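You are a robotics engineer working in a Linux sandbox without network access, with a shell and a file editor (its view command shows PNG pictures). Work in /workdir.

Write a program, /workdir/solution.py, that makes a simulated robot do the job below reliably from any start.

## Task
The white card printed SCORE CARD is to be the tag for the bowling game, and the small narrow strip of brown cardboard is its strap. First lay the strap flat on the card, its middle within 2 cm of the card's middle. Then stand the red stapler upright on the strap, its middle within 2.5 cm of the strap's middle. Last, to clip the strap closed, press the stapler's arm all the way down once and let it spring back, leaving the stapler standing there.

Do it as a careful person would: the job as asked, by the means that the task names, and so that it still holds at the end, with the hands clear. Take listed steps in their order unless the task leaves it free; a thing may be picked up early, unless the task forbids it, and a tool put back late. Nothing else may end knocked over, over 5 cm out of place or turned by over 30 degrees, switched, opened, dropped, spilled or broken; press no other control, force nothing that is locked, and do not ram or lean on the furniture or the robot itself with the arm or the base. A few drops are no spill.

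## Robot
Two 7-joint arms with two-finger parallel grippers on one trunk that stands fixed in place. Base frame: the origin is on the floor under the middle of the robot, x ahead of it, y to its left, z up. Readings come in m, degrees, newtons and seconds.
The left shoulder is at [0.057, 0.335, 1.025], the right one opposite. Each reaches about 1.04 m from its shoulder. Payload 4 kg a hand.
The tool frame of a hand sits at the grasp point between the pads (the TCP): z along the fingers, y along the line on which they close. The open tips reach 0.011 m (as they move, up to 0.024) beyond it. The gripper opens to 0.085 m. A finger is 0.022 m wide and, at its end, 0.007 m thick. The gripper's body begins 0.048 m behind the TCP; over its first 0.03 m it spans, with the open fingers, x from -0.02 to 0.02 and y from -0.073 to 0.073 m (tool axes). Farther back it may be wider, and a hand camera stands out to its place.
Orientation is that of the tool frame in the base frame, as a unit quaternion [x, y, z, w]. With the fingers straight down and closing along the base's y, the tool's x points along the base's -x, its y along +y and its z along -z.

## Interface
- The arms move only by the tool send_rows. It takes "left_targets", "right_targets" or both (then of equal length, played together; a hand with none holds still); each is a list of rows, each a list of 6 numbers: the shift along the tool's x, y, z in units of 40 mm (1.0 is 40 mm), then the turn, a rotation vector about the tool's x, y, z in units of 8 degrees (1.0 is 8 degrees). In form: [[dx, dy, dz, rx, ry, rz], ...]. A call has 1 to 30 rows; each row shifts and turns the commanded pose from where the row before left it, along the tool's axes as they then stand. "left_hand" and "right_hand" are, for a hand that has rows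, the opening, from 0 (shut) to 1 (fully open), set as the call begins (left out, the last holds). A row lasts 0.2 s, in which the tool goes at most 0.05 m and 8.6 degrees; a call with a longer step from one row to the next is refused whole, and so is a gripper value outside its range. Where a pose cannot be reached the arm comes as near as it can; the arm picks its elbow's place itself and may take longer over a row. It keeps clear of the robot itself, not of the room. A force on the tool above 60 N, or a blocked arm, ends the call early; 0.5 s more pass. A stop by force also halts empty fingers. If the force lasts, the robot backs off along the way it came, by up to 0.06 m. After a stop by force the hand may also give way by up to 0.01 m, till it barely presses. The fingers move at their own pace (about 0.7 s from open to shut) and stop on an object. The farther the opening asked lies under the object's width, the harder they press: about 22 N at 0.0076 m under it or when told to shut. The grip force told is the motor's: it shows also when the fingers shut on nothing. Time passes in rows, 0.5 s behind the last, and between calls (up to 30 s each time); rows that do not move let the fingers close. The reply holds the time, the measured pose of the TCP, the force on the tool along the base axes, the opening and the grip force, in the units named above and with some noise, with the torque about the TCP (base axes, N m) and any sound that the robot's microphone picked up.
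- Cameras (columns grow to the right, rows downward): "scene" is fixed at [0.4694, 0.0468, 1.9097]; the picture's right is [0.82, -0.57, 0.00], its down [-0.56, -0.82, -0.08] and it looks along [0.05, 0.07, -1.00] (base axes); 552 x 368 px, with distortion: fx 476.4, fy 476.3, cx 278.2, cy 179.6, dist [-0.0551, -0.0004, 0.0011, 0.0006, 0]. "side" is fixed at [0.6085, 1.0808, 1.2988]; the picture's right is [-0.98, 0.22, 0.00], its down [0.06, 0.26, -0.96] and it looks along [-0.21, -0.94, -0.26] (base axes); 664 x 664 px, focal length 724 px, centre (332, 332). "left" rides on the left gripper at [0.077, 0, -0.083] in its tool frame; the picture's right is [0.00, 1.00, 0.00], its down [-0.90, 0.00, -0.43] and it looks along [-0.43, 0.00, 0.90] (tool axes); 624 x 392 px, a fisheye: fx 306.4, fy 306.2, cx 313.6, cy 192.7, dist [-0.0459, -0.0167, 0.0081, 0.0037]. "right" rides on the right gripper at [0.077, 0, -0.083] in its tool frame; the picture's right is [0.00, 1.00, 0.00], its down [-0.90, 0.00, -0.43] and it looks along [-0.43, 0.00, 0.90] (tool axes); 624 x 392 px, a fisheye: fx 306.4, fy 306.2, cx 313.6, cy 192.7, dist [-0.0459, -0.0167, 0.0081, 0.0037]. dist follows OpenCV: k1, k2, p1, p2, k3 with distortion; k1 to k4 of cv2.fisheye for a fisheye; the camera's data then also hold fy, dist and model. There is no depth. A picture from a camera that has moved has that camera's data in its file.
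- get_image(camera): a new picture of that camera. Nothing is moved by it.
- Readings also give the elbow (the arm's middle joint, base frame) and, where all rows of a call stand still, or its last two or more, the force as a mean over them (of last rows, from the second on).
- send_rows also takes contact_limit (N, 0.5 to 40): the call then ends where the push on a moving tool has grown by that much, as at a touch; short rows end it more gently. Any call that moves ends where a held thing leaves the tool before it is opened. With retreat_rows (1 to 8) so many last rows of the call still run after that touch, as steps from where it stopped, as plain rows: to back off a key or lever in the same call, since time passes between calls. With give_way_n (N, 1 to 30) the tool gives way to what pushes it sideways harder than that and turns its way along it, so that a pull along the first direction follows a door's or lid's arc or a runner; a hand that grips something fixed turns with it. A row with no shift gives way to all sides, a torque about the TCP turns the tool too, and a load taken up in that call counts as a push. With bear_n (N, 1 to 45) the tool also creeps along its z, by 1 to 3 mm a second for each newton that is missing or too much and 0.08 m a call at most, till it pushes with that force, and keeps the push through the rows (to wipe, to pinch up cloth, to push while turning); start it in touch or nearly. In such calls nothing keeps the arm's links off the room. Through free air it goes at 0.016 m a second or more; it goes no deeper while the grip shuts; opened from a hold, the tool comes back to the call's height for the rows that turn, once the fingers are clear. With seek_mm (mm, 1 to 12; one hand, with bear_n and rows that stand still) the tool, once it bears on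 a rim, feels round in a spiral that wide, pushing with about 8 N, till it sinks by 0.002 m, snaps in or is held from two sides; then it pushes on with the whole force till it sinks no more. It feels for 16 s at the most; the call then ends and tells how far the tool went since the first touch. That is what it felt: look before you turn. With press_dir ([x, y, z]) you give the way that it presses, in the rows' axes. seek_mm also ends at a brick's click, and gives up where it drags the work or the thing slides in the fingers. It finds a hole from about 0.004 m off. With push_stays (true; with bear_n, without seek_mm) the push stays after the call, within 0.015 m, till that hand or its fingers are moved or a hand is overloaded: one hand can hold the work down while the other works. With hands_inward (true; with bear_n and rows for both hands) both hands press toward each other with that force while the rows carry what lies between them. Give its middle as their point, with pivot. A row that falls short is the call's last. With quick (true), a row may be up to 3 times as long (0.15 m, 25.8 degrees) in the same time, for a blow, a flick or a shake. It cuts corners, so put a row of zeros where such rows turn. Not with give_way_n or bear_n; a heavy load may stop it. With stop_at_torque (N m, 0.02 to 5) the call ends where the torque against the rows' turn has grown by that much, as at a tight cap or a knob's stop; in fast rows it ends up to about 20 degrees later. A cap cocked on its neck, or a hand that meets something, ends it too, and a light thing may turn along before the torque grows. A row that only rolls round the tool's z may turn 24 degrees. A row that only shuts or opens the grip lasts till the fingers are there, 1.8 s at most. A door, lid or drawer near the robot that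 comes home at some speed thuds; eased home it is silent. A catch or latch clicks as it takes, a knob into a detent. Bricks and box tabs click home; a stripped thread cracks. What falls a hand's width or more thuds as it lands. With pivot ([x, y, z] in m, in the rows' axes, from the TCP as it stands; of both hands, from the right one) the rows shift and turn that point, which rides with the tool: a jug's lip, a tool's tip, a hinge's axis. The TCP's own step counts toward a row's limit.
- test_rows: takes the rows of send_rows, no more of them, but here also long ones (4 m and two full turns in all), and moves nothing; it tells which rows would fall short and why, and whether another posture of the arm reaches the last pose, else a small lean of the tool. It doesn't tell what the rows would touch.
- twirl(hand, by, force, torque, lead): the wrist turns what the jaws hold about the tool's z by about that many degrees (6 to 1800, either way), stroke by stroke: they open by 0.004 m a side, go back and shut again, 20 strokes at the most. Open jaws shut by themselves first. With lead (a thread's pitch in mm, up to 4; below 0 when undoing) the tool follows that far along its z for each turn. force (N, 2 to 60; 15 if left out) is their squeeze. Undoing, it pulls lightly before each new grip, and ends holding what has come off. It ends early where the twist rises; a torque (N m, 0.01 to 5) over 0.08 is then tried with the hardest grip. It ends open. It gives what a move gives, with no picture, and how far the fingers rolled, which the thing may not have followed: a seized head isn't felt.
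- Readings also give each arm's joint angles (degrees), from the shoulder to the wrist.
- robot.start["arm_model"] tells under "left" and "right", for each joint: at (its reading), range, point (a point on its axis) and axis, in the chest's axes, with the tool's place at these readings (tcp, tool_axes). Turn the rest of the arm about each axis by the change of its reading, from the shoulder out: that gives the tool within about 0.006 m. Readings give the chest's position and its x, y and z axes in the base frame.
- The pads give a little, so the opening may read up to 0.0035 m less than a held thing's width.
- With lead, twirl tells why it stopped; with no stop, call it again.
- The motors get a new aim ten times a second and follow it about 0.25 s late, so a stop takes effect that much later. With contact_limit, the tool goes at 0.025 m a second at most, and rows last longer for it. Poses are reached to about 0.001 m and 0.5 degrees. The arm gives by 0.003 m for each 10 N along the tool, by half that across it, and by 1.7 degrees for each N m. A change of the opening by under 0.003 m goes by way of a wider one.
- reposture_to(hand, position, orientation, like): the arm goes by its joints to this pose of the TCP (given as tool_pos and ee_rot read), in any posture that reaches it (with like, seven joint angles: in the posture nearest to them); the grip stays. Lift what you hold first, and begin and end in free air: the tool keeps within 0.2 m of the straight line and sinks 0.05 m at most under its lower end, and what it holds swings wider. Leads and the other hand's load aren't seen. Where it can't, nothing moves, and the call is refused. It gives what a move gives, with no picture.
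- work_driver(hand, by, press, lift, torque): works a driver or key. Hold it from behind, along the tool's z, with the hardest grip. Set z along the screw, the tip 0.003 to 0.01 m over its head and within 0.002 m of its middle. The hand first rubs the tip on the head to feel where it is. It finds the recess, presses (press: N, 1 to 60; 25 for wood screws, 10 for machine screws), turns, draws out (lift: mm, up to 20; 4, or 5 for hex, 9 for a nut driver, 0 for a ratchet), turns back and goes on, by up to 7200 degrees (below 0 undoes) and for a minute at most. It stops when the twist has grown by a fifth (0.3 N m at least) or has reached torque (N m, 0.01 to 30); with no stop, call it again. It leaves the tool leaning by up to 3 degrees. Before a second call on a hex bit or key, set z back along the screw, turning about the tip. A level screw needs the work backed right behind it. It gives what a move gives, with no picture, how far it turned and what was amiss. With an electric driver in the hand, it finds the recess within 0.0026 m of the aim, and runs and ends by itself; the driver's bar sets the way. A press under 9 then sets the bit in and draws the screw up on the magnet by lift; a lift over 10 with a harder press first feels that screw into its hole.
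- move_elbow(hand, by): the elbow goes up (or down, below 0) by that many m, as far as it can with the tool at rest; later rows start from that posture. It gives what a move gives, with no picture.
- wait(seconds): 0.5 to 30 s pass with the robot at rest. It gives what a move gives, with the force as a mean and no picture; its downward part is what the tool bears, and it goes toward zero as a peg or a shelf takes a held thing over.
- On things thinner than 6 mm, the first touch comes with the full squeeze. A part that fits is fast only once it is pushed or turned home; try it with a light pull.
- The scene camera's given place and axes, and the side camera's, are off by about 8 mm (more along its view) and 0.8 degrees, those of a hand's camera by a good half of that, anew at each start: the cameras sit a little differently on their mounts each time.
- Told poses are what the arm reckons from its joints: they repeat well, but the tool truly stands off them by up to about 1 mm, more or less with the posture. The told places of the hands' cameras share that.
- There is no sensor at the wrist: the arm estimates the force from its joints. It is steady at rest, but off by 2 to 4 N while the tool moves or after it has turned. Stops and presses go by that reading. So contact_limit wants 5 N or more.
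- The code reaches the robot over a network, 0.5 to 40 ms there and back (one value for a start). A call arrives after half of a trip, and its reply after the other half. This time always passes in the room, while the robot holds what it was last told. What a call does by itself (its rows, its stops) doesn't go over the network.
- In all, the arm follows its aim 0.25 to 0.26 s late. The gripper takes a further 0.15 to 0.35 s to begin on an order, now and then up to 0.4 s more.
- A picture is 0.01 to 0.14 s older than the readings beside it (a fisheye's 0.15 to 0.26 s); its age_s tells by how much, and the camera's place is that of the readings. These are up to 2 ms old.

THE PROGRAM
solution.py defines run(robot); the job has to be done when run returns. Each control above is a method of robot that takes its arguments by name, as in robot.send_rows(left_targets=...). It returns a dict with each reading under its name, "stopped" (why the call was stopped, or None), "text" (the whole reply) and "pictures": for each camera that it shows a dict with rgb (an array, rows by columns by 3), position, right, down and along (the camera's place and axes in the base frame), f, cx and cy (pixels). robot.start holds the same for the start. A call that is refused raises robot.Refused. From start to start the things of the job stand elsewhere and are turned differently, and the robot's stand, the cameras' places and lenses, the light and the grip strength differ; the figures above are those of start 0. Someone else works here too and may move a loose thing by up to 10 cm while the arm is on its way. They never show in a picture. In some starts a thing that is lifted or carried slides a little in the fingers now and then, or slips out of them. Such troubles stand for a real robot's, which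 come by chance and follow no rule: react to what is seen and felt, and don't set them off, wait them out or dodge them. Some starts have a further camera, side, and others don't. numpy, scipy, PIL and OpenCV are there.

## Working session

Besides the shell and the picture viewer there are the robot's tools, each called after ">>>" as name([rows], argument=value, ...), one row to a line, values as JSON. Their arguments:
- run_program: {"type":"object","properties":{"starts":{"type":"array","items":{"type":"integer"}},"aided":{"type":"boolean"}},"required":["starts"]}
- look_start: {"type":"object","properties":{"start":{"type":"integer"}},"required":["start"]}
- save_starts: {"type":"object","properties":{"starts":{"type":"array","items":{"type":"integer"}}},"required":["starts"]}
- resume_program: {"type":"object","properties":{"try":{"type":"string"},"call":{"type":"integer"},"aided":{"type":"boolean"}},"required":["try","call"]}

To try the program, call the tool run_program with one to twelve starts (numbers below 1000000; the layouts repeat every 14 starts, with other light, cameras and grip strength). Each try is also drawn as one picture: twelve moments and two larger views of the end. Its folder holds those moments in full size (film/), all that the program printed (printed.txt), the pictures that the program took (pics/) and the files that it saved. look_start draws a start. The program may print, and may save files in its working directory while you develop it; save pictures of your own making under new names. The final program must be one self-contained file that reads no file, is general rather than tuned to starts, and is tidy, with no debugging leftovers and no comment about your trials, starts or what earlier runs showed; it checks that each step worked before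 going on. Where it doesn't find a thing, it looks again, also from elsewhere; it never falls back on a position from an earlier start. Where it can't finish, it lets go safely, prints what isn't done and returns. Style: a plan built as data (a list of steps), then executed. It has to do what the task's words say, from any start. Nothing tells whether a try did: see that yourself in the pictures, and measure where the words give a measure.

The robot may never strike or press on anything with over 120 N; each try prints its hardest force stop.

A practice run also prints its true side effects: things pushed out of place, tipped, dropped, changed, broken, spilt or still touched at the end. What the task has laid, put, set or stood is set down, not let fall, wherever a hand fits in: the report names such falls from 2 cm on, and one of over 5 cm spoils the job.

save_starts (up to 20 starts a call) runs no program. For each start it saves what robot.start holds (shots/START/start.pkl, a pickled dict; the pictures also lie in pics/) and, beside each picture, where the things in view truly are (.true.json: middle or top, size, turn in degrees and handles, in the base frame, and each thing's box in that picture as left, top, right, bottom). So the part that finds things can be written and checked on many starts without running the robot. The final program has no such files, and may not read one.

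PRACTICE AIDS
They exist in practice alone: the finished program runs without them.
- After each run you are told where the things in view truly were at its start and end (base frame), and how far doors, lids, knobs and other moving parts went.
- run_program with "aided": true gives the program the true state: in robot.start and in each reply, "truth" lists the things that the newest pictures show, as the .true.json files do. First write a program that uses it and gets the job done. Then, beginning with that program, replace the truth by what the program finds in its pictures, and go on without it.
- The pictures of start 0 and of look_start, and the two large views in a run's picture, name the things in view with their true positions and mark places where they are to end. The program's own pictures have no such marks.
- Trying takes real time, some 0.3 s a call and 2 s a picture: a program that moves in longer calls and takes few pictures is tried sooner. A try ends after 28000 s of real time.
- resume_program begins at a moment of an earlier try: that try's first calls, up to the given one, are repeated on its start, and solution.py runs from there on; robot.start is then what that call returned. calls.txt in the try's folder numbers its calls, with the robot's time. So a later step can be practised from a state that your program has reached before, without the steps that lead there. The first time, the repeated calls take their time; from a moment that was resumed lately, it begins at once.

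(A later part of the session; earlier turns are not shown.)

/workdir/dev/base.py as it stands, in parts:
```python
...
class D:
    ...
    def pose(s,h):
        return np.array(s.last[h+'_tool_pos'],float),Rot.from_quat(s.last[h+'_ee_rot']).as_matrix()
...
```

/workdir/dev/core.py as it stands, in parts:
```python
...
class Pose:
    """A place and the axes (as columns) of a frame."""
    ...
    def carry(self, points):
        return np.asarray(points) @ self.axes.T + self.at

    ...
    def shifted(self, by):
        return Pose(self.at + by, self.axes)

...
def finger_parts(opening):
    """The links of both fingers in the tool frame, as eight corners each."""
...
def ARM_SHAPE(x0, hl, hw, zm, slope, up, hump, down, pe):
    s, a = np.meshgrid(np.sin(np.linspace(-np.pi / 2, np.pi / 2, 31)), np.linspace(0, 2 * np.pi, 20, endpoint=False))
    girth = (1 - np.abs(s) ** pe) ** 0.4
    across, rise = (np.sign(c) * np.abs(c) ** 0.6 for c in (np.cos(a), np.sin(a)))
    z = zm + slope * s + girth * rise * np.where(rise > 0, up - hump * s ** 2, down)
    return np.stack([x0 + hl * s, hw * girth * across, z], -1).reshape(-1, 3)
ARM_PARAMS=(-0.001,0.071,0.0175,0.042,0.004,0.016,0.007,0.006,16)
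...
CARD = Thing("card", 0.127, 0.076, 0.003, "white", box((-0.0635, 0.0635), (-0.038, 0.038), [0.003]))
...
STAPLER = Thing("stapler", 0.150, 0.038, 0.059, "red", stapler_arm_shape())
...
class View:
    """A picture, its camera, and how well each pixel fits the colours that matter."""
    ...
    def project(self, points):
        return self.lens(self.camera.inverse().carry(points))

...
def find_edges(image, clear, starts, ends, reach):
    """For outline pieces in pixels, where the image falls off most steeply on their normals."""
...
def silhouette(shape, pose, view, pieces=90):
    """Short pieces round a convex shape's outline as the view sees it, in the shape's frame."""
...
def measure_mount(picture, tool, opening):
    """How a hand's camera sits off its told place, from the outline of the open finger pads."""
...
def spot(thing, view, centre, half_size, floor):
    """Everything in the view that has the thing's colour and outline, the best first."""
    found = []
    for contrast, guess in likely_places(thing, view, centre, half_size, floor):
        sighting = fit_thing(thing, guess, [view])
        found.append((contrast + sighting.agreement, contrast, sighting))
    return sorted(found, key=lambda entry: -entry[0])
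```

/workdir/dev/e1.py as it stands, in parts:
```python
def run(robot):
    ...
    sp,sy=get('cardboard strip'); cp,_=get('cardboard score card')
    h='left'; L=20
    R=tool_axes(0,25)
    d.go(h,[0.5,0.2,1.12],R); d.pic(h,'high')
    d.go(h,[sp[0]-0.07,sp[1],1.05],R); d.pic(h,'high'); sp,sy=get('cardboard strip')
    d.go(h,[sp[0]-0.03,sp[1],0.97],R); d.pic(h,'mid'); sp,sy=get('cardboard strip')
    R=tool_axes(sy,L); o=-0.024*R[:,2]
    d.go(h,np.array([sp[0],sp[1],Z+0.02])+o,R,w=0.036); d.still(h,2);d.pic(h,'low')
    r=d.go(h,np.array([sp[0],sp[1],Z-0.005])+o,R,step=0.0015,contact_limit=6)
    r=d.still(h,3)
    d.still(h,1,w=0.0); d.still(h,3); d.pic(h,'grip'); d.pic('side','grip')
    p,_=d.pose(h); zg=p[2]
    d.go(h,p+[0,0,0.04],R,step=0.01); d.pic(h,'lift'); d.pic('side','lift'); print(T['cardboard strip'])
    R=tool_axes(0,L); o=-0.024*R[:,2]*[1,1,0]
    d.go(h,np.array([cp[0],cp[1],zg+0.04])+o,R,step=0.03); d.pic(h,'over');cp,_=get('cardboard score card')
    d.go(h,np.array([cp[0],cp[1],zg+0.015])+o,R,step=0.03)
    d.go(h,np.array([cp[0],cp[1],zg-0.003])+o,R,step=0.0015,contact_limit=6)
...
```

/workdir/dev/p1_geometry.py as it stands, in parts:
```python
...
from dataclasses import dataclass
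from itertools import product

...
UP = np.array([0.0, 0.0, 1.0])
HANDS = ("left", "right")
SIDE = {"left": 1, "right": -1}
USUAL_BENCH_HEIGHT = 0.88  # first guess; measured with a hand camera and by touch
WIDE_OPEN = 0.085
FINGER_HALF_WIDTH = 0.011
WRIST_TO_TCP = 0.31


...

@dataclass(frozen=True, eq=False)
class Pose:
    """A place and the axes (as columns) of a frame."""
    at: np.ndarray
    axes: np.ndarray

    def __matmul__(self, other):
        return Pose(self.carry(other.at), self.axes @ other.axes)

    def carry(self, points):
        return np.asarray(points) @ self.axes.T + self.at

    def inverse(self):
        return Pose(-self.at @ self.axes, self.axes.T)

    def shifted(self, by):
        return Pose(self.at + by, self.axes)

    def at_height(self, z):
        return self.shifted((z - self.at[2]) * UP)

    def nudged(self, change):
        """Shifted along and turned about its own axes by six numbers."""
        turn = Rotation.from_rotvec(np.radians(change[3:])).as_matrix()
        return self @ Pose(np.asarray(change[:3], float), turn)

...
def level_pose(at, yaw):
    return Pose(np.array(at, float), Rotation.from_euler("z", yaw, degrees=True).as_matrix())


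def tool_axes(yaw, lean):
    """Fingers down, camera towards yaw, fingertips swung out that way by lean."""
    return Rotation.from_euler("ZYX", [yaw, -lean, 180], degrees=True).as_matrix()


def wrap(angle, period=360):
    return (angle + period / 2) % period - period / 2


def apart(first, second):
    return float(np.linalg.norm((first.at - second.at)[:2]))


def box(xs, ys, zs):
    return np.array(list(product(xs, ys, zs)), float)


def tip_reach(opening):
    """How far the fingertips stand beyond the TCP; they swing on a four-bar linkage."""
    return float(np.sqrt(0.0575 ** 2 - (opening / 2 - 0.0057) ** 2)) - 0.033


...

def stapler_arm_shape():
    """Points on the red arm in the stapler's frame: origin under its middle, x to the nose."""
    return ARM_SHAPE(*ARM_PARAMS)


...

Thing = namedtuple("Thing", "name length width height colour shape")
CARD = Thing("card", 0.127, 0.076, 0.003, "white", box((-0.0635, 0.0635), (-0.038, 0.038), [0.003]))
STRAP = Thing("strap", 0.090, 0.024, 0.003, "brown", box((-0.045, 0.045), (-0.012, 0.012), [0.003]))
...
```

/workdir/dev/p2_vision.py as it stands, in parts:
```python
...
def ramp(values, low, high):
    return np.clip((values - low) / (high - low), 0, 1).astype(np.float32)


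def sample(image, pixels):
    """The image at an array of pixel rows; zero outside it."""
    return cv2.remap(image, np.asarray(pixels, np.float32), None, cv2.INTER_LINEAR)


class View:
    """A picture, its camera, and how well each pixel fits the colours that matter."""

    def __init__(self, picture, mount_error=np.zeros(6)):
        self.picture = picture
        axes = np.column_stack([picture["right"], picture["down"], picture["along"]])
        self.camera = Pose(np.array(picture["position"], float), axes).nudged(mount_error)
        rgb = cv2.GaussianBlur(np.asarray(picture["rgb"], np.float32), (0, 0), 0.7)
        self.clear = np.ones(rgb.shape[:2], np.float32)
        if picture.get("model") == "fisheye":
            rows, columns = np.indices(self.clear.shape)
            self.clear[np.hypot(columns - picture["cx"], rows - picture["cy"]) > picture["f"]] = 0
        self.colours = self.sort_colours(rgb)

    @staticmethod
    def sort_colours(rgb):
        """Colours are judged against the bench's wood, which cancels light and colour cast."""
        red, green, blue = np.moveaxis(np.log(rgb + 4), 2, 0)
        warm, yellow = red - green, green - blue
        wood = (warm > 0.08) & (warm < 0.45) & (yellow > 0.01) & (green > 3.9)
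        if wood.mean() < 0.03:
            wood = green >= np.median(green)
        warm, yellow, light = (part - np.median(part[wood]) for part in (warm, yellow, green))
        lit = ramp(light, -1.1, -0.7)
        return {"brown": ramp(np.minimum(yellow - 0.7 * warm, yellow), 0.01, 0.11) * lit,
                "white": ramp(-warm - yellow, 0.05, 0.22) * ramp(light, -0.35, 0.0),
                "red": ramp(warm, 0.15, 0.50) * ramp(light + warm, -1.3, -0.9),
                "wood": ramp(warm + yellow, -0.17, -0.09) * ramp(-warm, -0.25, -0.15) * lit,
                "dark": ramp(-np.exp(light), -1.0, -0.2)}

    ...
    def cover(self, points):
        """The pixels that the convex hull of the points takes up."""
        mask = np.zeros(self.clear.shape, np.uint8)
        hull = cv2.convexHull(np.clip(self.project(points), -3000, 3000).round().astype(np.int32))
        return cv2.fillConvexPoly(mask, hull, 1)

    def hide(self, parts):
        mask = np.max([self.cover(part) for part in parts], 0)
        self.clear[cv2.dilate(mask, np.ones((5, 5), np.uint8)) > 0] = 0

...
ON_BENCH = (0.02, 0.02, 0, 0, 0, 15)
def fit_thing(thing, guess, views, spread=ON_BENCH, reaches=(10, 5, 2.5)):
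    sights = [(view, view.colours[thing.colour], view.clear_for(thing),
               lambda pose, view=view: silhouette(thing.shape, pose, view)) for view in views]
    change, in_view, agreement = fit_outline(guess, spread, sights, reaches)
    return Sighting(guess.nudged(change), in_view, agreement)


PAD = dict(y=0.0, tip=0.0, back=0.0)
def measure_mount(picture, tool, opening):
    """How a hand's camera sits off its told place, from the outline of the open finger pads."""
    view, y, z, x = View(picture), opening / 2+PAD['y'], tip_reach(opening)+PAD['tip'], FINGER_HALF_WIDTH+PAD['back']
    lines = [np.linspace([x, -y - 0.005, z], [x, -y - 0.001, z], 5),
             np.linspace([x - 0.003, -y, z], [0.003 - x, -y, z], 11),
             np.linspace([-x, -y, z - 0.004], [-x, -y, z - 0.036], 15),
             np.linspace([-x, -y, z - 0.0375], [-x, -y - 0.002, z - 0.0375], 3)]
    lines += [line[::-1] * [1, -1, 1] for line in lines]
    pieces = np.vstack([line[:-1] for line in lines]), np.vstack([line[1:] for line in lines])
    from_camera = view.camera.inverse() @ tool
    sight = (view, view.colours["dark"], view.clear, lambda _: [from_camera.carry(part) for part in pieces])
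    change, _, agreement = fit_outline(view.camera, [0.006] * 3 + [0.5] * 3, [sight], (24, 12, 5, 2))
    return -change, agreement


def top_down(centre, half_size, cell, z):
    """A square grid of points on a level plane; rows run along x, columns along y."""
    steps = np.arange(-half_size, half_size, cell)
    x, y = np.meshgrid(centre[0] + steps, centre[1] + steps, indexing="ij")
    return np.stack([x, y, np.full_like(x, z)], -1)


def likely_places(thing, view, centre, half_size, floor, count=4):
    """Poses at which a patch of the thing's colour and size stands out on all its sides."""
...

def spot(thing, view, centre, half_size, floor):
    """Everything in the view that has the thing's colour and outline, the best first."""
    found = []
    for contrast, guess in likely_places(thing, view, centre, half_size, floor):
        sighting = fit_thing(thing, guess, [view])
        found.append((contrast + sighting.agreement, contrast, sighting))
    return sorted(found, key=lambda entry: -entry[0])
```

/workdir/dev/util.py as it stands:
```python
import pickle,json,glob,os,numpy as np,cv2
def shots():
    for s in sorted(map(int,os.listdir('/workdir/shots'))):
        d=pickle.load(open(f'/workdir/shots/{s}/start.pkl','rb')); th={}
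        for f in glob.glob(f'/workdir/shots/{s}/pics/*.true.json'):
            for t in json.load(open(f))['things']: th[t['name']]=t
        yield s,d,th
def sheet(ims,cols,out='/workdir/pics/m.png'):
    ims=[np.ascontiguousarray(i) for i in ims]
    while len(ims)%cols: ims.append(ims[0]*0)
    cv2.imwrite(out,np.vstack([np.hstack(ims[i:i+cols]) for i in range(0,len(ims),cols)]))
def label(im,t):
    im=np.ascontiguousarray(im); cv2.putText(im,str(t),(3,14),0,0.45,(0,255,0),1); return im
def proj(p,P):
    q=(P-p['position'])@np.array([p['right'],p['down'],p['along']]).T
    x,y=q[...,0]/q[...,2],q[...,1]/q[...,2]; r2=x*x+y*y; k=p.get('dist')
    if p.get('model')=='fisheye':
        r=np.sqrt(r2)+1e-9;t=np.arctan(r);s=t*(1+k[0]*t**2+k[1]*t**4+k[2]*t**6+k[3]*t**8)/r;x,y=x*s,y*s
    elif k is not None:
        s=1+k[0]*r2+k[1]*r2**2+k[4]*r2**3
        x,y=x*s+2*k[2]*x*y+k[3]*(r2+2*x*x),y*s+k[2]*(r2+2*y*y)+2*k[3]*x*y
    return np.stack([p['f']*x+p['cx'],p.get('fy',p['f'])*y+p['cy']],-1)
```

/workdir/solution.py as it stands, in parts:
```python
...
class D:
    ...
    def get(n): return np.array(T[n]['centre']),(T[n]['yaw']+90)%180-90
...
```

```bash
cd /workdir/dev; cat > t6.py <<'E'
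from util import *
from core import *
import core
ims=[];fi=[]
for s,d,th in shots():
    v=View(d['pictures']['scene']); t=th['cardboard score card']
    for e in spot(CARD,v,(0.7,0),0.6,0.88):
        good=np.linalg.norm(e[2].pose.at[:2]-t['centre'][:2])<0.05
        if (good and e[0]<1.7) or (not good and e[0]>1.3):
            im=v.picture['rgb'][...,::-1].copy(); P=v.project(e[2].pose.carry(CARD.shape))
            for q in P: cv2.circle(im,tuple(map(int,q)),1,(0,255,0),-1)
            ims.append(label(cv2.resize(cv2.getRectSubPix(im,(100,100),tuple(map(float,P.mean(0)))),(200,200)),f'{s%1000} {int(good)} {e[1]:.2f} {e[2].in_view:.2f} {e[2].agreement:.2f}'))
    if s in (1,9,11):
        h='right';tool=Pose(np.array(d[h+'_tool_pos']),Rotation.from_quat(d[h+'_ee_rot']).as_matrix())
        m,a=measure_mount(d['pictures'][h],tool,d[h+'_opening']); v=View(d['pictures'][h],m);Z=5
        im=cv2.resize(v.picture['rgb'][...,::-1],None,fx=Z,fy=Z,interpolation=cv2.INTER_CUBIC)
        for part in finger_parts(d[h+'_opening']):
            cv2.polylines(im,[cv2.convexHull(((v.project(tool.carry(part))+.5)*Z).astype(np.int32))],True,(0,255,0),1)
        fi.append(cv2.resize(im[225*Z:385*Z,70*Z:230*Z],(533,533),interpolation=cv2.INTER_AREA))
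sheet(ims[:16],8); a=cv2.imread('../pics/m.png'); cv2.imwrite('../pics/m.png',np.vstack([a[:,:1599],np.hstack(fi)]))
E
python3 t6.py
```

```text
(no output)
```

View /workdir/pics/m.png

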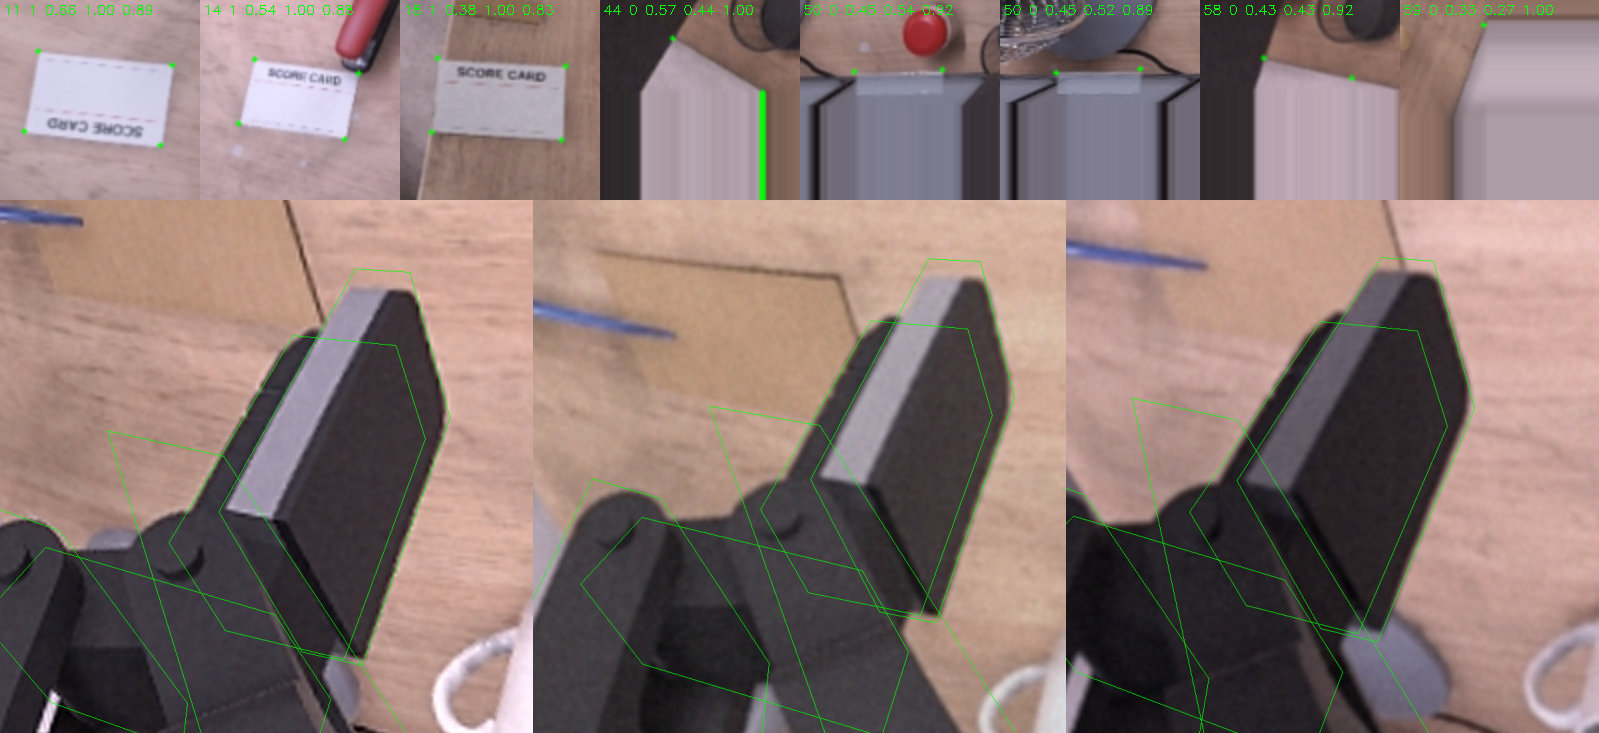

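```bash
cd /workdir/dev; python3 - <<'E'
s=open('p2_vision.py').read()
s=s.replace('''        lit = ramp(light, -1.1, -0.7)
''','''        wood = (np.abs(warm + yellow) < 0.13) & (np.abs(yellow - 0.7 * warm) < 0.045) & (light > -0.9)
        weight = smooth_widely(wood) + 0.02
        warm, yellow, light = (part - smooth_widely(part * wood) / weight for part in (warm, yellow, light))
        lit = ramp(light, -1.1, -0.7)
''')
s=s.replace('''class View:''','''def smooth_widely(image):
    small = cv2.resize(image.astype(np.float32), None, fx=0.125, fy=0.125, interpolation=cv2.INTER_AREA)
    return cv2.resize(cv2.GaussianBlur(small, (0, 0), 4), image.shape[::-1])


class View:''')
s=s.replace("np.linspace([x, -y - 0.005, z], [x, -y - 0.001, z], 5)","np.linspace([x - c, -y - 0.005, z - c], [x - c, -y - 0.0005, z - c], 6)")
s=s.replace("np.linspace([x - 0.003, -y, z], [0.003 - x, -y, z], 11)","np.linspace([x - 0.004, -y, z], [0.004 - x, -y, z], 11)")
s=s.replace("    lines = [np.lin","    c=PAD['c']\n    lines = [np.lin").replace("back=0.0)","back=0.0,c=0.0013)")
s=s.replace("[0.006] * 3 + [0.5] * 3","[0.006] * 3 + [0.2] * 3")
s=s.replace("contrast + sighting.agreement,","contrast + sighting.agreement * sighting.in_view,")
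open('p2_vision.py','w').write(s)
E
cat p1_geometry.py p2_vision.py > core.py
cat > t7.py <<'E'
from util import *
from core import *
import core
np.set_printoptions(precision=2,suppress=True,linewidth=220)
N={'card':'cardboard score card','strap':'cardboard strip','stapler':'stapler'}
M=[]
for s,d,th in shots():
    for h in HANDS:
        tool=Pose(np.array(d[h+'_tool_pos']),Rotation.from_quat(d[h+'_ee_rot']).as_matrix())
        m,a=measure_mount(d['pictures'][h],tool,d[h+'_opening']); M.append([*(m[:3]*1000),*m[3:],a])
M=np.array(M); print(M.mean(0),M.std(0),np.percentile(M[:,6],[0,5,25,50]))
data=[]
for s in (1,3,7,8,9,11):
    d=pickle.load(open(f'../shots/{s}/start.pkl','rb'))
    for h in HANDS:
        tool0=Pose(np.array(d[h+'_tool_pos']),Rotation.from_quat(d[h+'_ee_rot']).as_matrix())
        c2t=View(d['pictures'][h]).camera.inverse()@tool0
        m,a=measure_mount(d['pictures'][h],tool0,d[h+'_opening'])
        ms=[];out=''
        for f in sorted(glob.glob(f'../runs/006_start{s}/*{h}.pkl')):
            r=pickle.load(open(f,'rb')); p=r['pictures'][h]; tool=View(p).camera@c2t
            ms.append(measure_mount(p,tool,0.0852)[0]*[1000,1000,1000,1,1,1])
            v=View(p,m); v.hide([tool.carry(q) for q in finger_parts(0.085)]); th={t['name']:t for t in r['truth']}
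            data.append((s,f,v,th))
            for T in (CARD,STRAP):
                if N[T.name] in th:
                    t=th[N[T.name]]; g=level_pose([*t['centre'][:2],0.88],t['yaw'])
                    if np.linalg.norm((g.at-v.camera.at)[:2])>0.13: continue
                    r=fit_thing(T,g,[v],spread=(.02,.02,.02*(T is CARD),0,0,15))
                    if r.in_view>0.9: out+=f' {T.name}{np.round((r.pose.at-g.at)*1000,1)}{r.agreement:.2f}'
        print(s,h,m*[1000,1000,1000,1,1,1],np.std(ms,0)[:3],'\n     ',out[:190])
pickle.dump(data,open('data.pkl','wb'))
E
python3 t7.py
```

```text
[-0.19  0.96 -0.14  0.05  0.01 -0.01  0.94] [3.   2.6  5.24 0.02 0.07 0.25 0.06] [0.73 0.82 0.9  0.95]
1 left [-5.77  0.78  0.81  0.04 -0.14 -0.26] [0.02 0.01 0.07] 
       card[0.4 1.8 2.4]1.00 strap[1.3 1.9 0. ]1.00
1 right [ 1.1  -0.88  9.51  0.04  0.04  0.1 ] [0.06 0.04 0.13] 
      
3 left [1.44 0.4  0.17 0.07 0.02 0.07] [0.05 0.03 0.06] 
       card[3.2 1.  3.8]1.00 strap[3.7 1.3 0. ]1.00
3 right [-0.56  2.28 -0.82  0.04 -0.05 -0.12] [0.05 0.06 0.03] 
      
7 left [ -0.35   1.09 -10.67   0.08   0.11   0.23] [0.02 0.03 0.03] 
       card[0.2 1.7 2.2]1.00 strap[-0.2  2.3  0. ]1.00
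7 right [ 3.78  4.11  1.46  0.   -0.03  0.  ] [0.04 0.03 0.09] 
       strap[-0.1  0.2  0. ]1.00 strap[0.7 0.3 0. ]1.00
8 left [-2.19  0.91 -3.61  0.09 -0.06 -0.06] [0.05 0.05 0.04] 
       card[ 0.5 -0.9  1.6]1.00 strap[ 1.  -0.6  0. ]1.00
8 right [ 2.48  5.05 -2.44  0.05  0.08  0.05] [0.04 0.05 0.04] 
       strap[0.8 1.4 0. ]1.00 strap[0.3 1.5 0. ]1.00
9 left [ 0.18 -1.79  4.79  0.07 -0.02 -0.06] [0.08 0.02 0.2 ] 
       card[ 1.7 -0.1  3.7]1.00 strap[ 2.7 -0.   0. ]1.00
9 right [ 1.2  -1.48 -1.39  0.03  0.02  0.03] [0.07 0.06 0.03] 
       strap[0.8 0.2 0. ]1.00
11 left [ 1.23  3.34 -2.88  0.03 -0.01 -0.06] [0.03 0.   0.01] 
       card[ 1.1 -1.9  2.3]1.00 strap[ 1.1 -1.7  0. ]1.00
11 right [7.31 0.96 8.86 0.03 0.17 0.41] [0.16 0.06 0.06] 
       strap[ 1.4 -0.4  0. ]1.00 strap[ 1.7 -0.3  0. ]1.00 card[0.4 0.4 2.4]1.00
```

```bash
cd /workdir/dev; cat > t8.py <<'E'
from util import *
from core import *
import core
np.set_printoptions(precision=4,suppress=True,linewidth=220)
data=pickle.load(open('data.pkl','rb'))
d=pickle.load(open('../shots/0/start.pkl','rb'));h='left'
tool0=Pose(np.array(d[h+'_tool_pos']),Rotation.from_quat(d[h+'_ee_rot']).as_matrix());c2t=View(d['pictures'][h]).camera.inverse()@tool0
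m,a=measure_mount(d['pictures'][h],tool0,d[h+'_opening'])
for f,w in (('11_stap',.085),('12_stap',.055),('13_grip',.0376),('18_placed',.055),('10_placed',.085)):
    r=pickle.load(open(f'../runs/003_start0/{f}_left.pkl','rb'));p=r['pictures'][h];v=View(p,m);tool=View(p).camera@c2t
    v.hide([tool.carry(q) for q in finger_parts(w)]); data.append((0,f,v,{t['name']:t for t in r['truth']}))
par=np.array(ARM_PARAMS); sc=np.array([.001]*8+[2])
for it in range(3):
    T=STAPLER._replace(shape=ARM_SHAPE(*par)); obs=[]
    for s,f,v,th in data:
        if 'stapler' not in th: continue
        t=th['stapler']; g=level_pose([*t['centre'][:2],t['foot_top_z'][0]],t['yaw']+180).shifted([0.001,0,0.001])
        if np.linalg.norm(g.at-v.camera.at)>0.38: continue
        r=fit_thing(T,g,[v])
        if r.in_view<0.6 or r.agreement<0.6: continue
        a,b=silhouette(T.shape,r.pose,v); e,n,sh,iv=find_edges(v.colours['red'],v.clear,v.project(r.pose.carry(a)),v.project(r.pose.carry(b)),6)
        obs.append((v,g,e[sh&iv],n[sh&iv],s,r))
    def res(x,verbose=False):
        sh=ARM_SHAPE(*(x*sc)); out=[]
        for v,g,e,n,s,_ in obs:
            r=(v.project(g.carry(sh))@n.T).max(0)-(e*n).sum(1)
            k=np.linalg.solve(n.T@n+np.eye(2)*3,n.T@r); out+= [r-n@k,k*1.7]
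        return np.concatenate(out)
    o=least_squares(res,par/sc,loss='soft_l1',diff_step=1e-3); par=o.x*sc; print(len(obs),par,np.abs(o.fun).mean())
print(' '.join(f'{s}:{np.round((r.pose.at-g.at)[:2]*1000)}{r.agreement:.2f}' for v,g,e,n,s,r in obs))
sh=ARM_SHAPE(*par); print([(x,round(sh[np.abs(sh[:,0]-x)<.005,2].max(),4)) for x in (-.065,-.04,-.02,0,.02,.04,.06)])
E
python3 t8.py
```

```text
Traceback (most recent call last):
  File "/workdir/dev/t8.py", line 29, in <module>
    o=least_squares(res,par/sc,loss='soft_l1',diff_step=1e-3); par=o.x*sc; print(len(obs),par,np.abs(o.fun).mean())
  File "/workdir/dev/t8.py", line 28, in res
    return np.concatenate(out)
           ~~~~~~~~~~~~~~^^^^^
ValueError: need at least one array to concatenate
```

```bash
cd /workdir/dev; sed -i 's/T=STAPLER._replace(shape=ARM_SHAPE(\*par));/T=core.STAPLER=STAPLER._replace(shape=ARM_SHAPE(*par));/' t8.py; python3 t8.py
```

```text
41 [-0.0039  0.07    0.0173  0.0464  0.0094  0.0064  0.0101  0.0005  8.5992] 1.0684515131170607
24 [-0.0039  0.0706  0.0176  0.0441  0.0098  0.0076  0.0146  0.0005  9.6163] 0.7190945219502868
30 [-0.0039  0.0707  0.0175  0.0446  0.0091  0.0067  0.0132  0.0005  8.7502] 0.856509243569127
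1:[1. 0.]0.97 1:[ 0. -1.]0.73 1:[-0.  1.]0.96 3:[2. 1.]0.92 3:[2. 2.]0.65 3:[2. 1.]0.75 3:[1. 1.]0.96 7:[-1.  3.]0.99 7:[-1.  0.]0.99 7:[0. 0.]0.67 7:[ 0. -0.]0.65 7:[-1. -0.]0.97 8:[ 2. -1.]0.87 8:[ 0. -0.]0.97 8:[0. 1.]0.96 8:[-0.  2.]0.77 8:[1. 1.]0.67 8:[-1.  1.]0.98 9:[-0. -0.]0.93 9:[2. 0.]0.81 9:[1. 0.]0.97 9:[ 1. -1.]0.69 9:[0. 0.]0.96 11:[ 1. -2.]0.97 11:[ 1. -0.]0.96 11:[ 1. -1.]0.61 11:[-0. -0.]0.96 0:[-2. -3.]0.97 0:[-0. -3.]0.89 0:[-2. -2.]0.88
[(-0.065, np.float64(0.0372)), (-0.04, np.float64(0.0434)), (-0.02, np.float64(0.0488)), (0, np.float64(0.0521)), (0.02, np.float64(0.0528)), (0.04, np.float64(0.052)), (0.06, np.float64(0.0533))]
```

```bash
cd /workdir/dev; python3 - <<'E'
s=open('t8.py').read()
s=s.replace("r=(v.project(g.carry(sh))@n.T).max(0)-(e*n).sum(1)","c=v.project(g.carry(silhouette(sh,g,v,300)[0])).astype(np.float32); r=np.array([cv2.pointPolygonTest(c,(float(q[0]),float(q[1])),True) for q in e])")
s=s.replace("diff_step=1e-3","diff_step=1e-2,max_nfev=15")
s+='''
ims=[]
for v,g,e,n,s,r in obs[::3]:
    c=v.project(r.pose.carry(silhouette(sh,r.pose,v,120)[0])); lo=c.min(0)-12; Z=400/(np.ptp(c[:,1])+24)
    M=np.array([[Z,0,-lo[0]*Z],[0,Z,-lo[1]*Z]]); im=cv2.warpAffine(v.picture['rgb'][...,::-1],M,(200,400),flags=cv2.INTER_CUBIC)
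    for q in (c-lo)*Z: cv2.circle(im,(int(q[0]),int(q[1])),1,(0,255,0),-1)
    ims.append(im)
sheet(ims[:16],8)
'''
open('t8.py','w').write(s)
E
python3 t8.py
```

```text
41 [-0.0032  0.0705  0.0176  0.0424  0.0093  0.0138  0.0094  0.0058 13.3512] 0.5068495486946636
41 [-0.0032  0.0706  0.0176  0.0421  0.0094  0.0138  0.0095  0.0054 13.2178] 0.48178890431772126
41 [-0.0032  0.0706  0.0176  0.0421  0.0094  0.0137  0.0095  0.0054 13.1395] 0.47770312706247187
1:[-0.  2.]0.98 1:[0. 0.]0.98 1:[0. 1.]1.00 1:[-0. -0.]1.00 1:[-0.  1.]1.00 1:[-1. -0.]0.98 3:[3. 0.]0.98 3:[1. 1.]0.96 3:[1. 1.]1.00 3:[1. 2.]1.00 3:[1. 1.]0.99 3:[1. 1.]0.96 7:[-1.  3.]1.00 7:[-1.  0.]1.00 7:[-0. -0.]1.00 7:[-0.  0.]1.00 7:[-1. -0.]0.99 7:[-1. -0.]0.99 8:[ 1. -1.]0.88 8:[-0. -1.]1.00 8:[-0.  1.]0.98 8:[-1.  1.]1.00 8:[1. 1.]1.00 8:[-1.  1.]1.00 8:[1. 1.]0.98 9:[ 0. -0.]0.98 9:[1. 0.]0.99 9:[0. 0.]0.99 9:[-0.  0.]0.99 9:[1. 0.]1.00 9:[1. 0.]0.99 9:[ 2. -0.]0.99 11:[ 0. -2.]1.00 11:[ 0. -0.]1.00 11:[-0. -0.]1.00 11:[ 1. -1.]1.00 11:[-0. -0.]0.99 11:[ 1. -2.]1.00 0:[-3. -3.]0.97 0:[-1. -3.]0.86 0:[-3. -2.]0.89
[(-0.065, np.float64(0.0418)), (-0.04, np.float64(0.0487)), (-0.02, np.float64(0.0535)), (0, np.float64(0.0567)), (0.02, np.float64(0.0578)), (0.04, np.float64(0.0581)), (0.06, np.float64(0.0565))]
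```

View /workdir/pics/m.png

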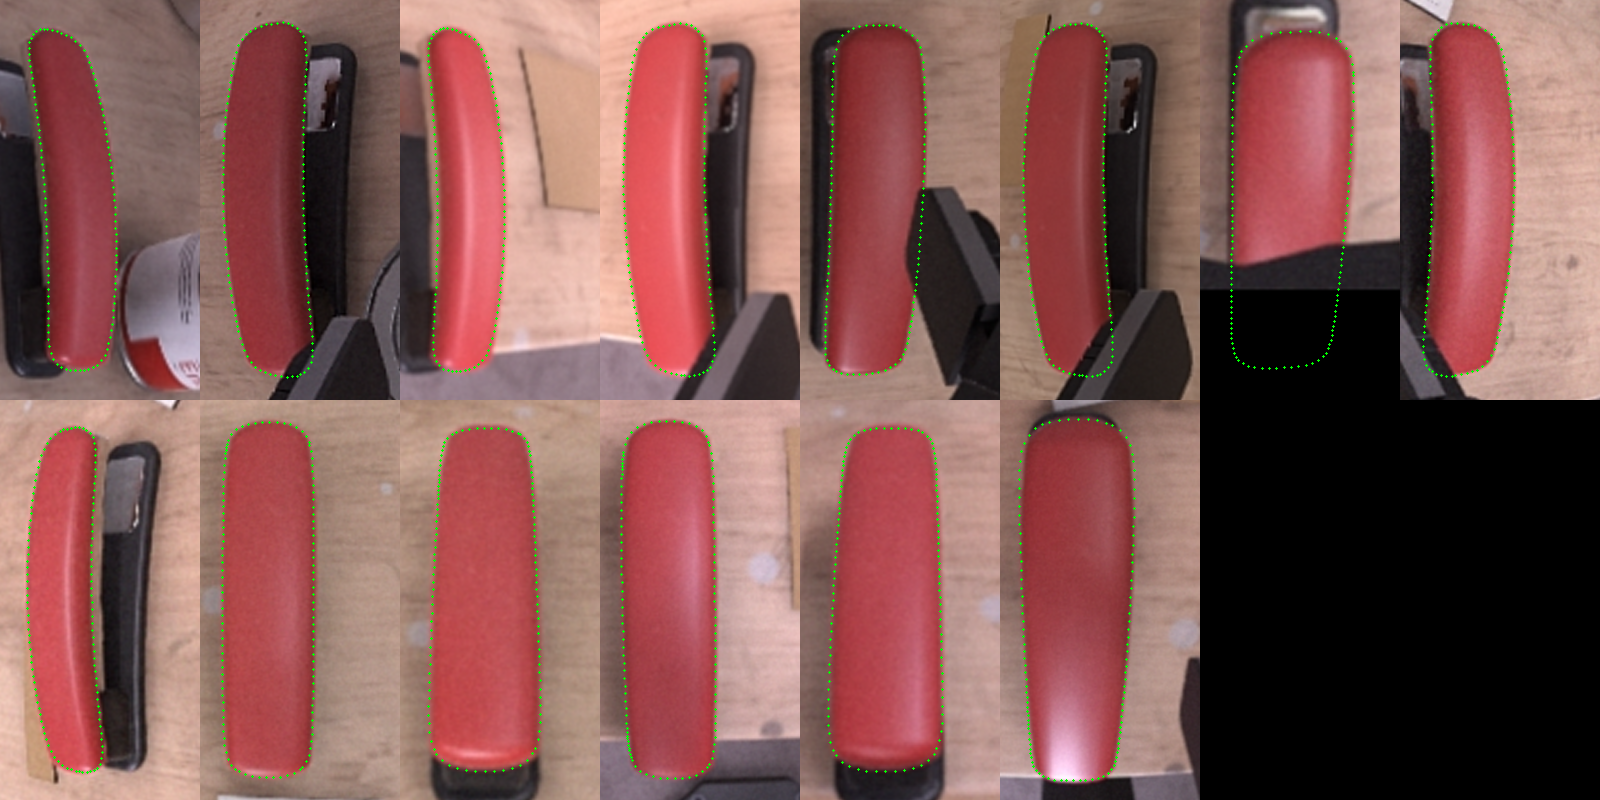

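```bash
cd /workdir/dev; python3 - <<'E'
import re
s=open('p1_geometry.py').read()
a=s.index('    return ARM_SHAPE(*ARM_PARAMS)'); b=s.index('Thing = namedtuple')
s=s[:a]+'''    along, around = np.meshgrid(np.sin(np.linspace(-np.pi / 2, np.pi / 2, 31)), np.radians(np.arange(0, 360, 18)))
    girth = (1 - np.abs(along) ** 13) ** 0.4
    across, rise = (np.sign(part) * np.abs(part) ** 0.6 for part in (np.cos(around), np.sin(around)))
    z = 0.0425 + 0.0094 * along + girth * rise * np.where(rise > 0, 0.0137 - 0.0095 * along ** 2, 0.0054)
    return np.stack([0.0706 * along - 0.003, 0.0176 * girth * across, z], -1).reshape(-1, 3)


'''+s[b:]
s=s.replace('''def stapler_arm_shape():''','''def filled(corners, spacing):
    """Points all through a solid given by eight corners in the order of box()."""
    points = corners.reshape(2, 2, 2, 3)
    for axis in range(3):
        first, last = np.moveaxis(points, axis, 0)
        count = int(np.linalg.norm(last - first, axis=-1).max() / spacing) + 2
        points = np.linspace(first, last, count, axis=axis)
    return points.reshape(-1, 3)


@lru_cache(maxsize=None)
def hand_cloud(opening, spacing=0.008):
    """Points on the fingers, the gripper's body and its camera, in the tool frame."""
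    body = [box((-0.020, 0.020), (-0.068, 0.068), (-0.070, -0.090)),
            box((-0.065, 0.040), (-0.040, 0.040), (-0.072, -0.120)),
            box((0.062, 0.100), (-0.018, 0.018), (-0.076, -0.110))]
    return np.vstack([filled(part, spacing) for part in finger_parts(opening)]
                     + [filled(part, 2 * spacing) for part in body])


def stapler_arm_shape():''')
s=s.replace("from itertools import product","from functools import lru_cache\nfrom itertools import product")
a=s.index('Thing = namedtuple')
s=s[:a]+'''@dataclass(frozen=True, eq=False)
class Thing:
    """Its frame has the origin under its middle and x along it; shape is its coloured part."""
    name: str
    length: float
    width: float
    height: float
    colour: str
    shape: np.ndarray

    def cloud(self, spacing):
        x, y = self.length / 2, self.width / 2
        points = filled(box((-x, x), (-y, y), (0, self.height)), spacing)
        near = np.abs(points[:, :1] - self.shape[:, 0]) < 0.008
        tops = np.where(near, self.shape[:, 2], self.shape[:, 2].min()).max(1)
        points[:, 2] *= tops / self.height
        return points

    def distance(self, pose, points):
        """How far points lie outside its footprint, seen from above."""
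        local = np.abs(pose.inverse().carry(points)[..., :2])
        return np.linalg.norm(np.maximum(local - [self.length / 2, self.width / 2], 0), axis=-1)


'''+s[s.index('CARD = Thing'):]
open('p1_geometry.py','w').write(s)

s=open('p2_vision.py').read()
s=re.sub(r"PAD = dict.*\n","",s)
s=s.replace("opening / 2+PAD['y'], tip_reach(opening)+PAD['tip'], FINGER_HALF_WIDTH+PAD['back']","opening / 2, tip_reach(opening), FINGER_HALF_WIDTH")
s=s.replace("    c=PAD['c']\n","    rounding = 0.0011\n").replace("[x - c, -y - 0.005, z - c], [x - c, -y - 0.0005, z - c]","[x - rounding, -y - 0.005, z - rounding], [x - rounding, -y, z - rounding]")
s=s.replace('''        self.colours = self.sort_colours(rgb)
''','''        self.colours = self.sort_colours(rgb)
''')
a=s.index('def spot(')
s=s[:a]+'''def spot(thing, view, centre, half_size, floor):
    """Everything in the view that has the thing's colour and outline, the best first."""
    found = []
    for contrast, guess in likely_places(thing, view, centre, half_size, floor):
        sighting = fit_either_way(thing, guess, [view])
        merit = contrast + sighting.agreement * sighting.in_view
        if merit > 0.9 and sighting.agreement > 0.55:
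            found.append((merit, sighting))
    return [sighting for _, sighting in sorted(found, key=lambda entry: -entry[0])]
'''
s=s.replace('''def measure_mount(''','''def fit_either_way(thing, guess, views, spread=ON_BENCH):
    """As fit_thing, and tells the stapler's nose from its hinge by the slope of its arm."""
    turns = (0, 180) if thing is STAPLER else (0,)
    fits = [fit_thing(thing, guess @ level_pose(np.zeros(3), turn), views, spread) for turn in turns]
    return max(fits, key=lambda sighting: sighting.agreement)


def measure_mount(''')
open('p2_vision.py','w').write(s)
E
cat > p3_room.py <<'E'


# ---------------------------------------------------------------- free room

class Surroundings:
    """What stands on the bench: all the space that no view shows bare bench behind."""

    CELL = 0.005
    AMPLE = 0.02

    def __init__(self, views, bench, places):
        centre = np.mean([view.camera.at for view in views], 0)
        grid = top_down(centre, 0.5, self.CELL, bench + 0.010)
        masks = [self.bare_bench(view, places.get(CARD)) for view in views]

        def seen_through(points):
            return np.any([sample(mask, view.project(points)) > 0.7 for view, mask in zip(views, masks)], 0)

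        bare = seen_through(grid)
        self.grid, self.top = grid, self.bench_top(bare)
        taken = self.top & ~bare
        known = np.zeros_like(taken)
        if STAPLER in places:
            known = STAPLER.distance(places[STAPLER], grid) < 0.010
        feet = cv2.morphologyEx((taken & ~known).astype(np.uint8), cv2.MORPH_OPEN, np.ones((4, 4), np.uint8))
        columns = grid[(cv2.dilate(feet, np.ones((7, 7), np.uint8)) > 0) & ~known]
        cells = np.vstack([columns, [[9.0, 9.0, bench]]])[:, None] + np.arange(0, 0.095, self.CELL)[:, None] * UP
        solid = np.logical_or.accumulate(~seen_through(cells)[:, ::-1], 1)[:, ::-1]
        self.fixed = self.everything = cKDTree(cells[solid])
        if STAPLER in places:
            self.everything = cKDTree(np.vstack([cells[solid], places[STAPLER].carry(STAPLER.cloud(0.004))]))

    @staticmethod
    def bare_bench(view, card):
        bare = (view.colours["wood"] > 0.5).astype(np.uint8)
        if card is not None:
            bare |= view.cover(card.carry(CARD.shape * 1.05))
        return cv2.morphologyEx(bare, cv2.MORPH_CLOSE, np.ones((9, 9), np.uint8)) * view.clear

    @staticmethod
    def bench_top(bare):
        _, labels = cv2.connectedComponents(cv2.erode(bare.astype(np.uint8), np.ones((3, 3), np.uint8)))
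        largest = labels == 1 + np.argmax(np.bincount(labels.ravel(), minlength=2)[1:])
        top = np.zeros(bare.shape, np.uint8)
        if largest.any():
            cv2.fillConvexPoly(top, cv2.convexHull(cv2.findNonZero(largest.astype(np.uint8))), 1)
        return cv2.erode(top, np.ones((3, 3), np.uint8)) > 0

    def over_bench(self, point):
        cell = ((point - self.grid[0, 0])[:2] / self.CELL).astype(int)
        return bool(self.top[tuple(np.clip(cell, 0, len(self.top) - 1))])

    def gap(self, points, moving):
        """The least room round the points while that thing is being moved."""
        tree = self.fixed if moving is STAPLER else self.everything
        return min(tree.query(points, distance_upper_bound=self.AMPLE)[0].min(), self.AMPLE)

    def crowding(self, points, moving):
        """A cost that grows as the room round the points runs out."""
        return (max(0.016 - self.gap(points, moving), 0) * 500) ** 2


Grip = namedtuple("Grip", "tool opening cost")


def tips_at(point, yaw, lean, opening):
    """The tool pose with the fingertips' middle over the point and their lowest edge level with it."""
    axes = tool_axes(yaw, lean)
    return Pose(np.asarray(point) - tip_reach(opening) * axes[:, 2] + FINGER_HALF_WIDTH * abs(axes[2, 0]) * UP, axes)


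@lru_cache(maxsize=None)
def grips_on(thing):
    """Ways to take the thing across its width, as tool poses in its own frame."""
    spans = [(0.018, 0.0, 0), (0.010, 0.0, 3), (0.011, 0.003, 5), (0.011, -0.003, 5)]
    off_middle_cost = 400 if thing is STAPLER else 250
    grips = []
    for turn, lean, along, (spare, aside, cost) in product(
            (0, 180), (0, 8, 15, 21, 27, 33, 39, 45), np.linspace(-0.03, 0.03, 7), spans):
        opening = thing.width + spare
        cost += 0.1 * lean + 0.4 * max(lean - 30, 0) + off_middle_cost * abs(along)
        grips.append(Grip(tips_at([along, aside, 0], turn, lean, opening), opening, cost))
    return grips


Transfer = namedtuple("Transfer", "cost grip goal")


def plan_transfer(arm, thing, place, goals, room=None):
    """The grip and the goal, among (cost, pose) pairs, that suit the arm's reach and the room best."""
    def crowding(pose, grip):
        return room.crowding((pose @ grip.tool).carry(hand_cloud(grip.opening)), thing) if room else 0

    headroom = max(thing.height + HOVER, CARRY_HEIGHTS[0]) * UP
    options = []
    for grip in grips_on(thing):
        cost = grip.cost + arm.strain((place @ grip.tool).shifted(headroom))
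        if np.isfinite(cost):
            cost += crowding(place, grip)
            options += [Transfer(cost + extra + 0.03 * abs(wrap(goal.yaw - place.yaw))
                                 + arm.strain((goal @ grip.tool).shifted(headroom)), grip, goal)
                        for extra, goal in goals]
    best = Transfer(np.inf, None, None)
    for option in sorted(options, key=lambda option: option.cost)[:1500]:
        if option.cost >= best.cost:
            break
        cost = option.cost + crowding(option.goal, option.grip)
        if cost < best.cost:
            best = option._replace(cost=cost)
    return best


def plan_route(arm, room, thing, start, goal, hold):
    """Tool poses that lift the thing and take it round, or else over, whatever is in its way."""
    cloud = np.vstack([hold.carry(hand_cloud(thing.width, 0.018)), thing.cloud(0.015)])
    detours = [np.zeros(3)] + [radius * level_pose(np.zeros(3), yaw).axes[:, 0]
                               for radius in (0.07, 0.15) for yaw in range(0, 360, 45)]
    for height in CARRY_HEIGHTS:
        z = max(min(start.at[2], goal.at[2]) + height, start.at[2])
        first, last = start.at_height(z), goal.at_height(z)
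        needed = min([0.018] + [room.gap(end.carry(cloud), thing) - 0.002 for end in (first, last)])
        if np.isinf(arm.strain(first @ hold, FULL_STRETCH) + arm.strain(last @ hold, FULL_STRETCH)):
            break

        @lru_cache(maxsize=None)
        def is_free(leg_start, leg_end):
            return all(room.gap(pose.carry(cloud), thing) >= needed for pose in between(leg_start, leg_end, 0.012))

        def stops_near(end):
            stops = [end.shifted(detour) for detour in detours[1:]]
            return [end] + [stop for stop in stops if np.isfinite(arm.strain(stop @ hold))
                            and all(room.over_bench(stop.at + 0.3 * detour) for detour in detours)]

        routes = [(first, out, back, last) for out, back in product(stops_near(first), stops_near(last))]
        for route in sorted(routes, key=lambda route: sum(map(apart, route, route[1:])) + 0.01 * len(set(route))):
            if all(map(is_free, route, route[1:])):
                return [pose @ hold for pose in dict.fromkeys(route)]
    raise Trouble(f"there is no free way for the {thing.name}")
E
cat > p4_arm.py <<'E'


# ---------------------------------------------------------------- moving

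class Trouble(Exception):
    """Something did not go as planned; the step is taken up again from a fresh look."""


def between(start, end, step, turn=6.0):
    """Evenly spaced poses after start, up to end."""
    rotation = Rotation.from_matrix(start.axes.T @ end.axes).as_rotvec()
    count = int(max(np.linalg.norm(end.at - start.at) / step, np.degrees(np.linalg.norm(rotation)) / turn)) + 1
    return [Pose(start.at + share * (end.at - start.at), start.axes @ Rotation.from_rotvec(share * rotation).as_matrix())
            for share in np.arange(1, count + 1) / count]


def row(start, end):
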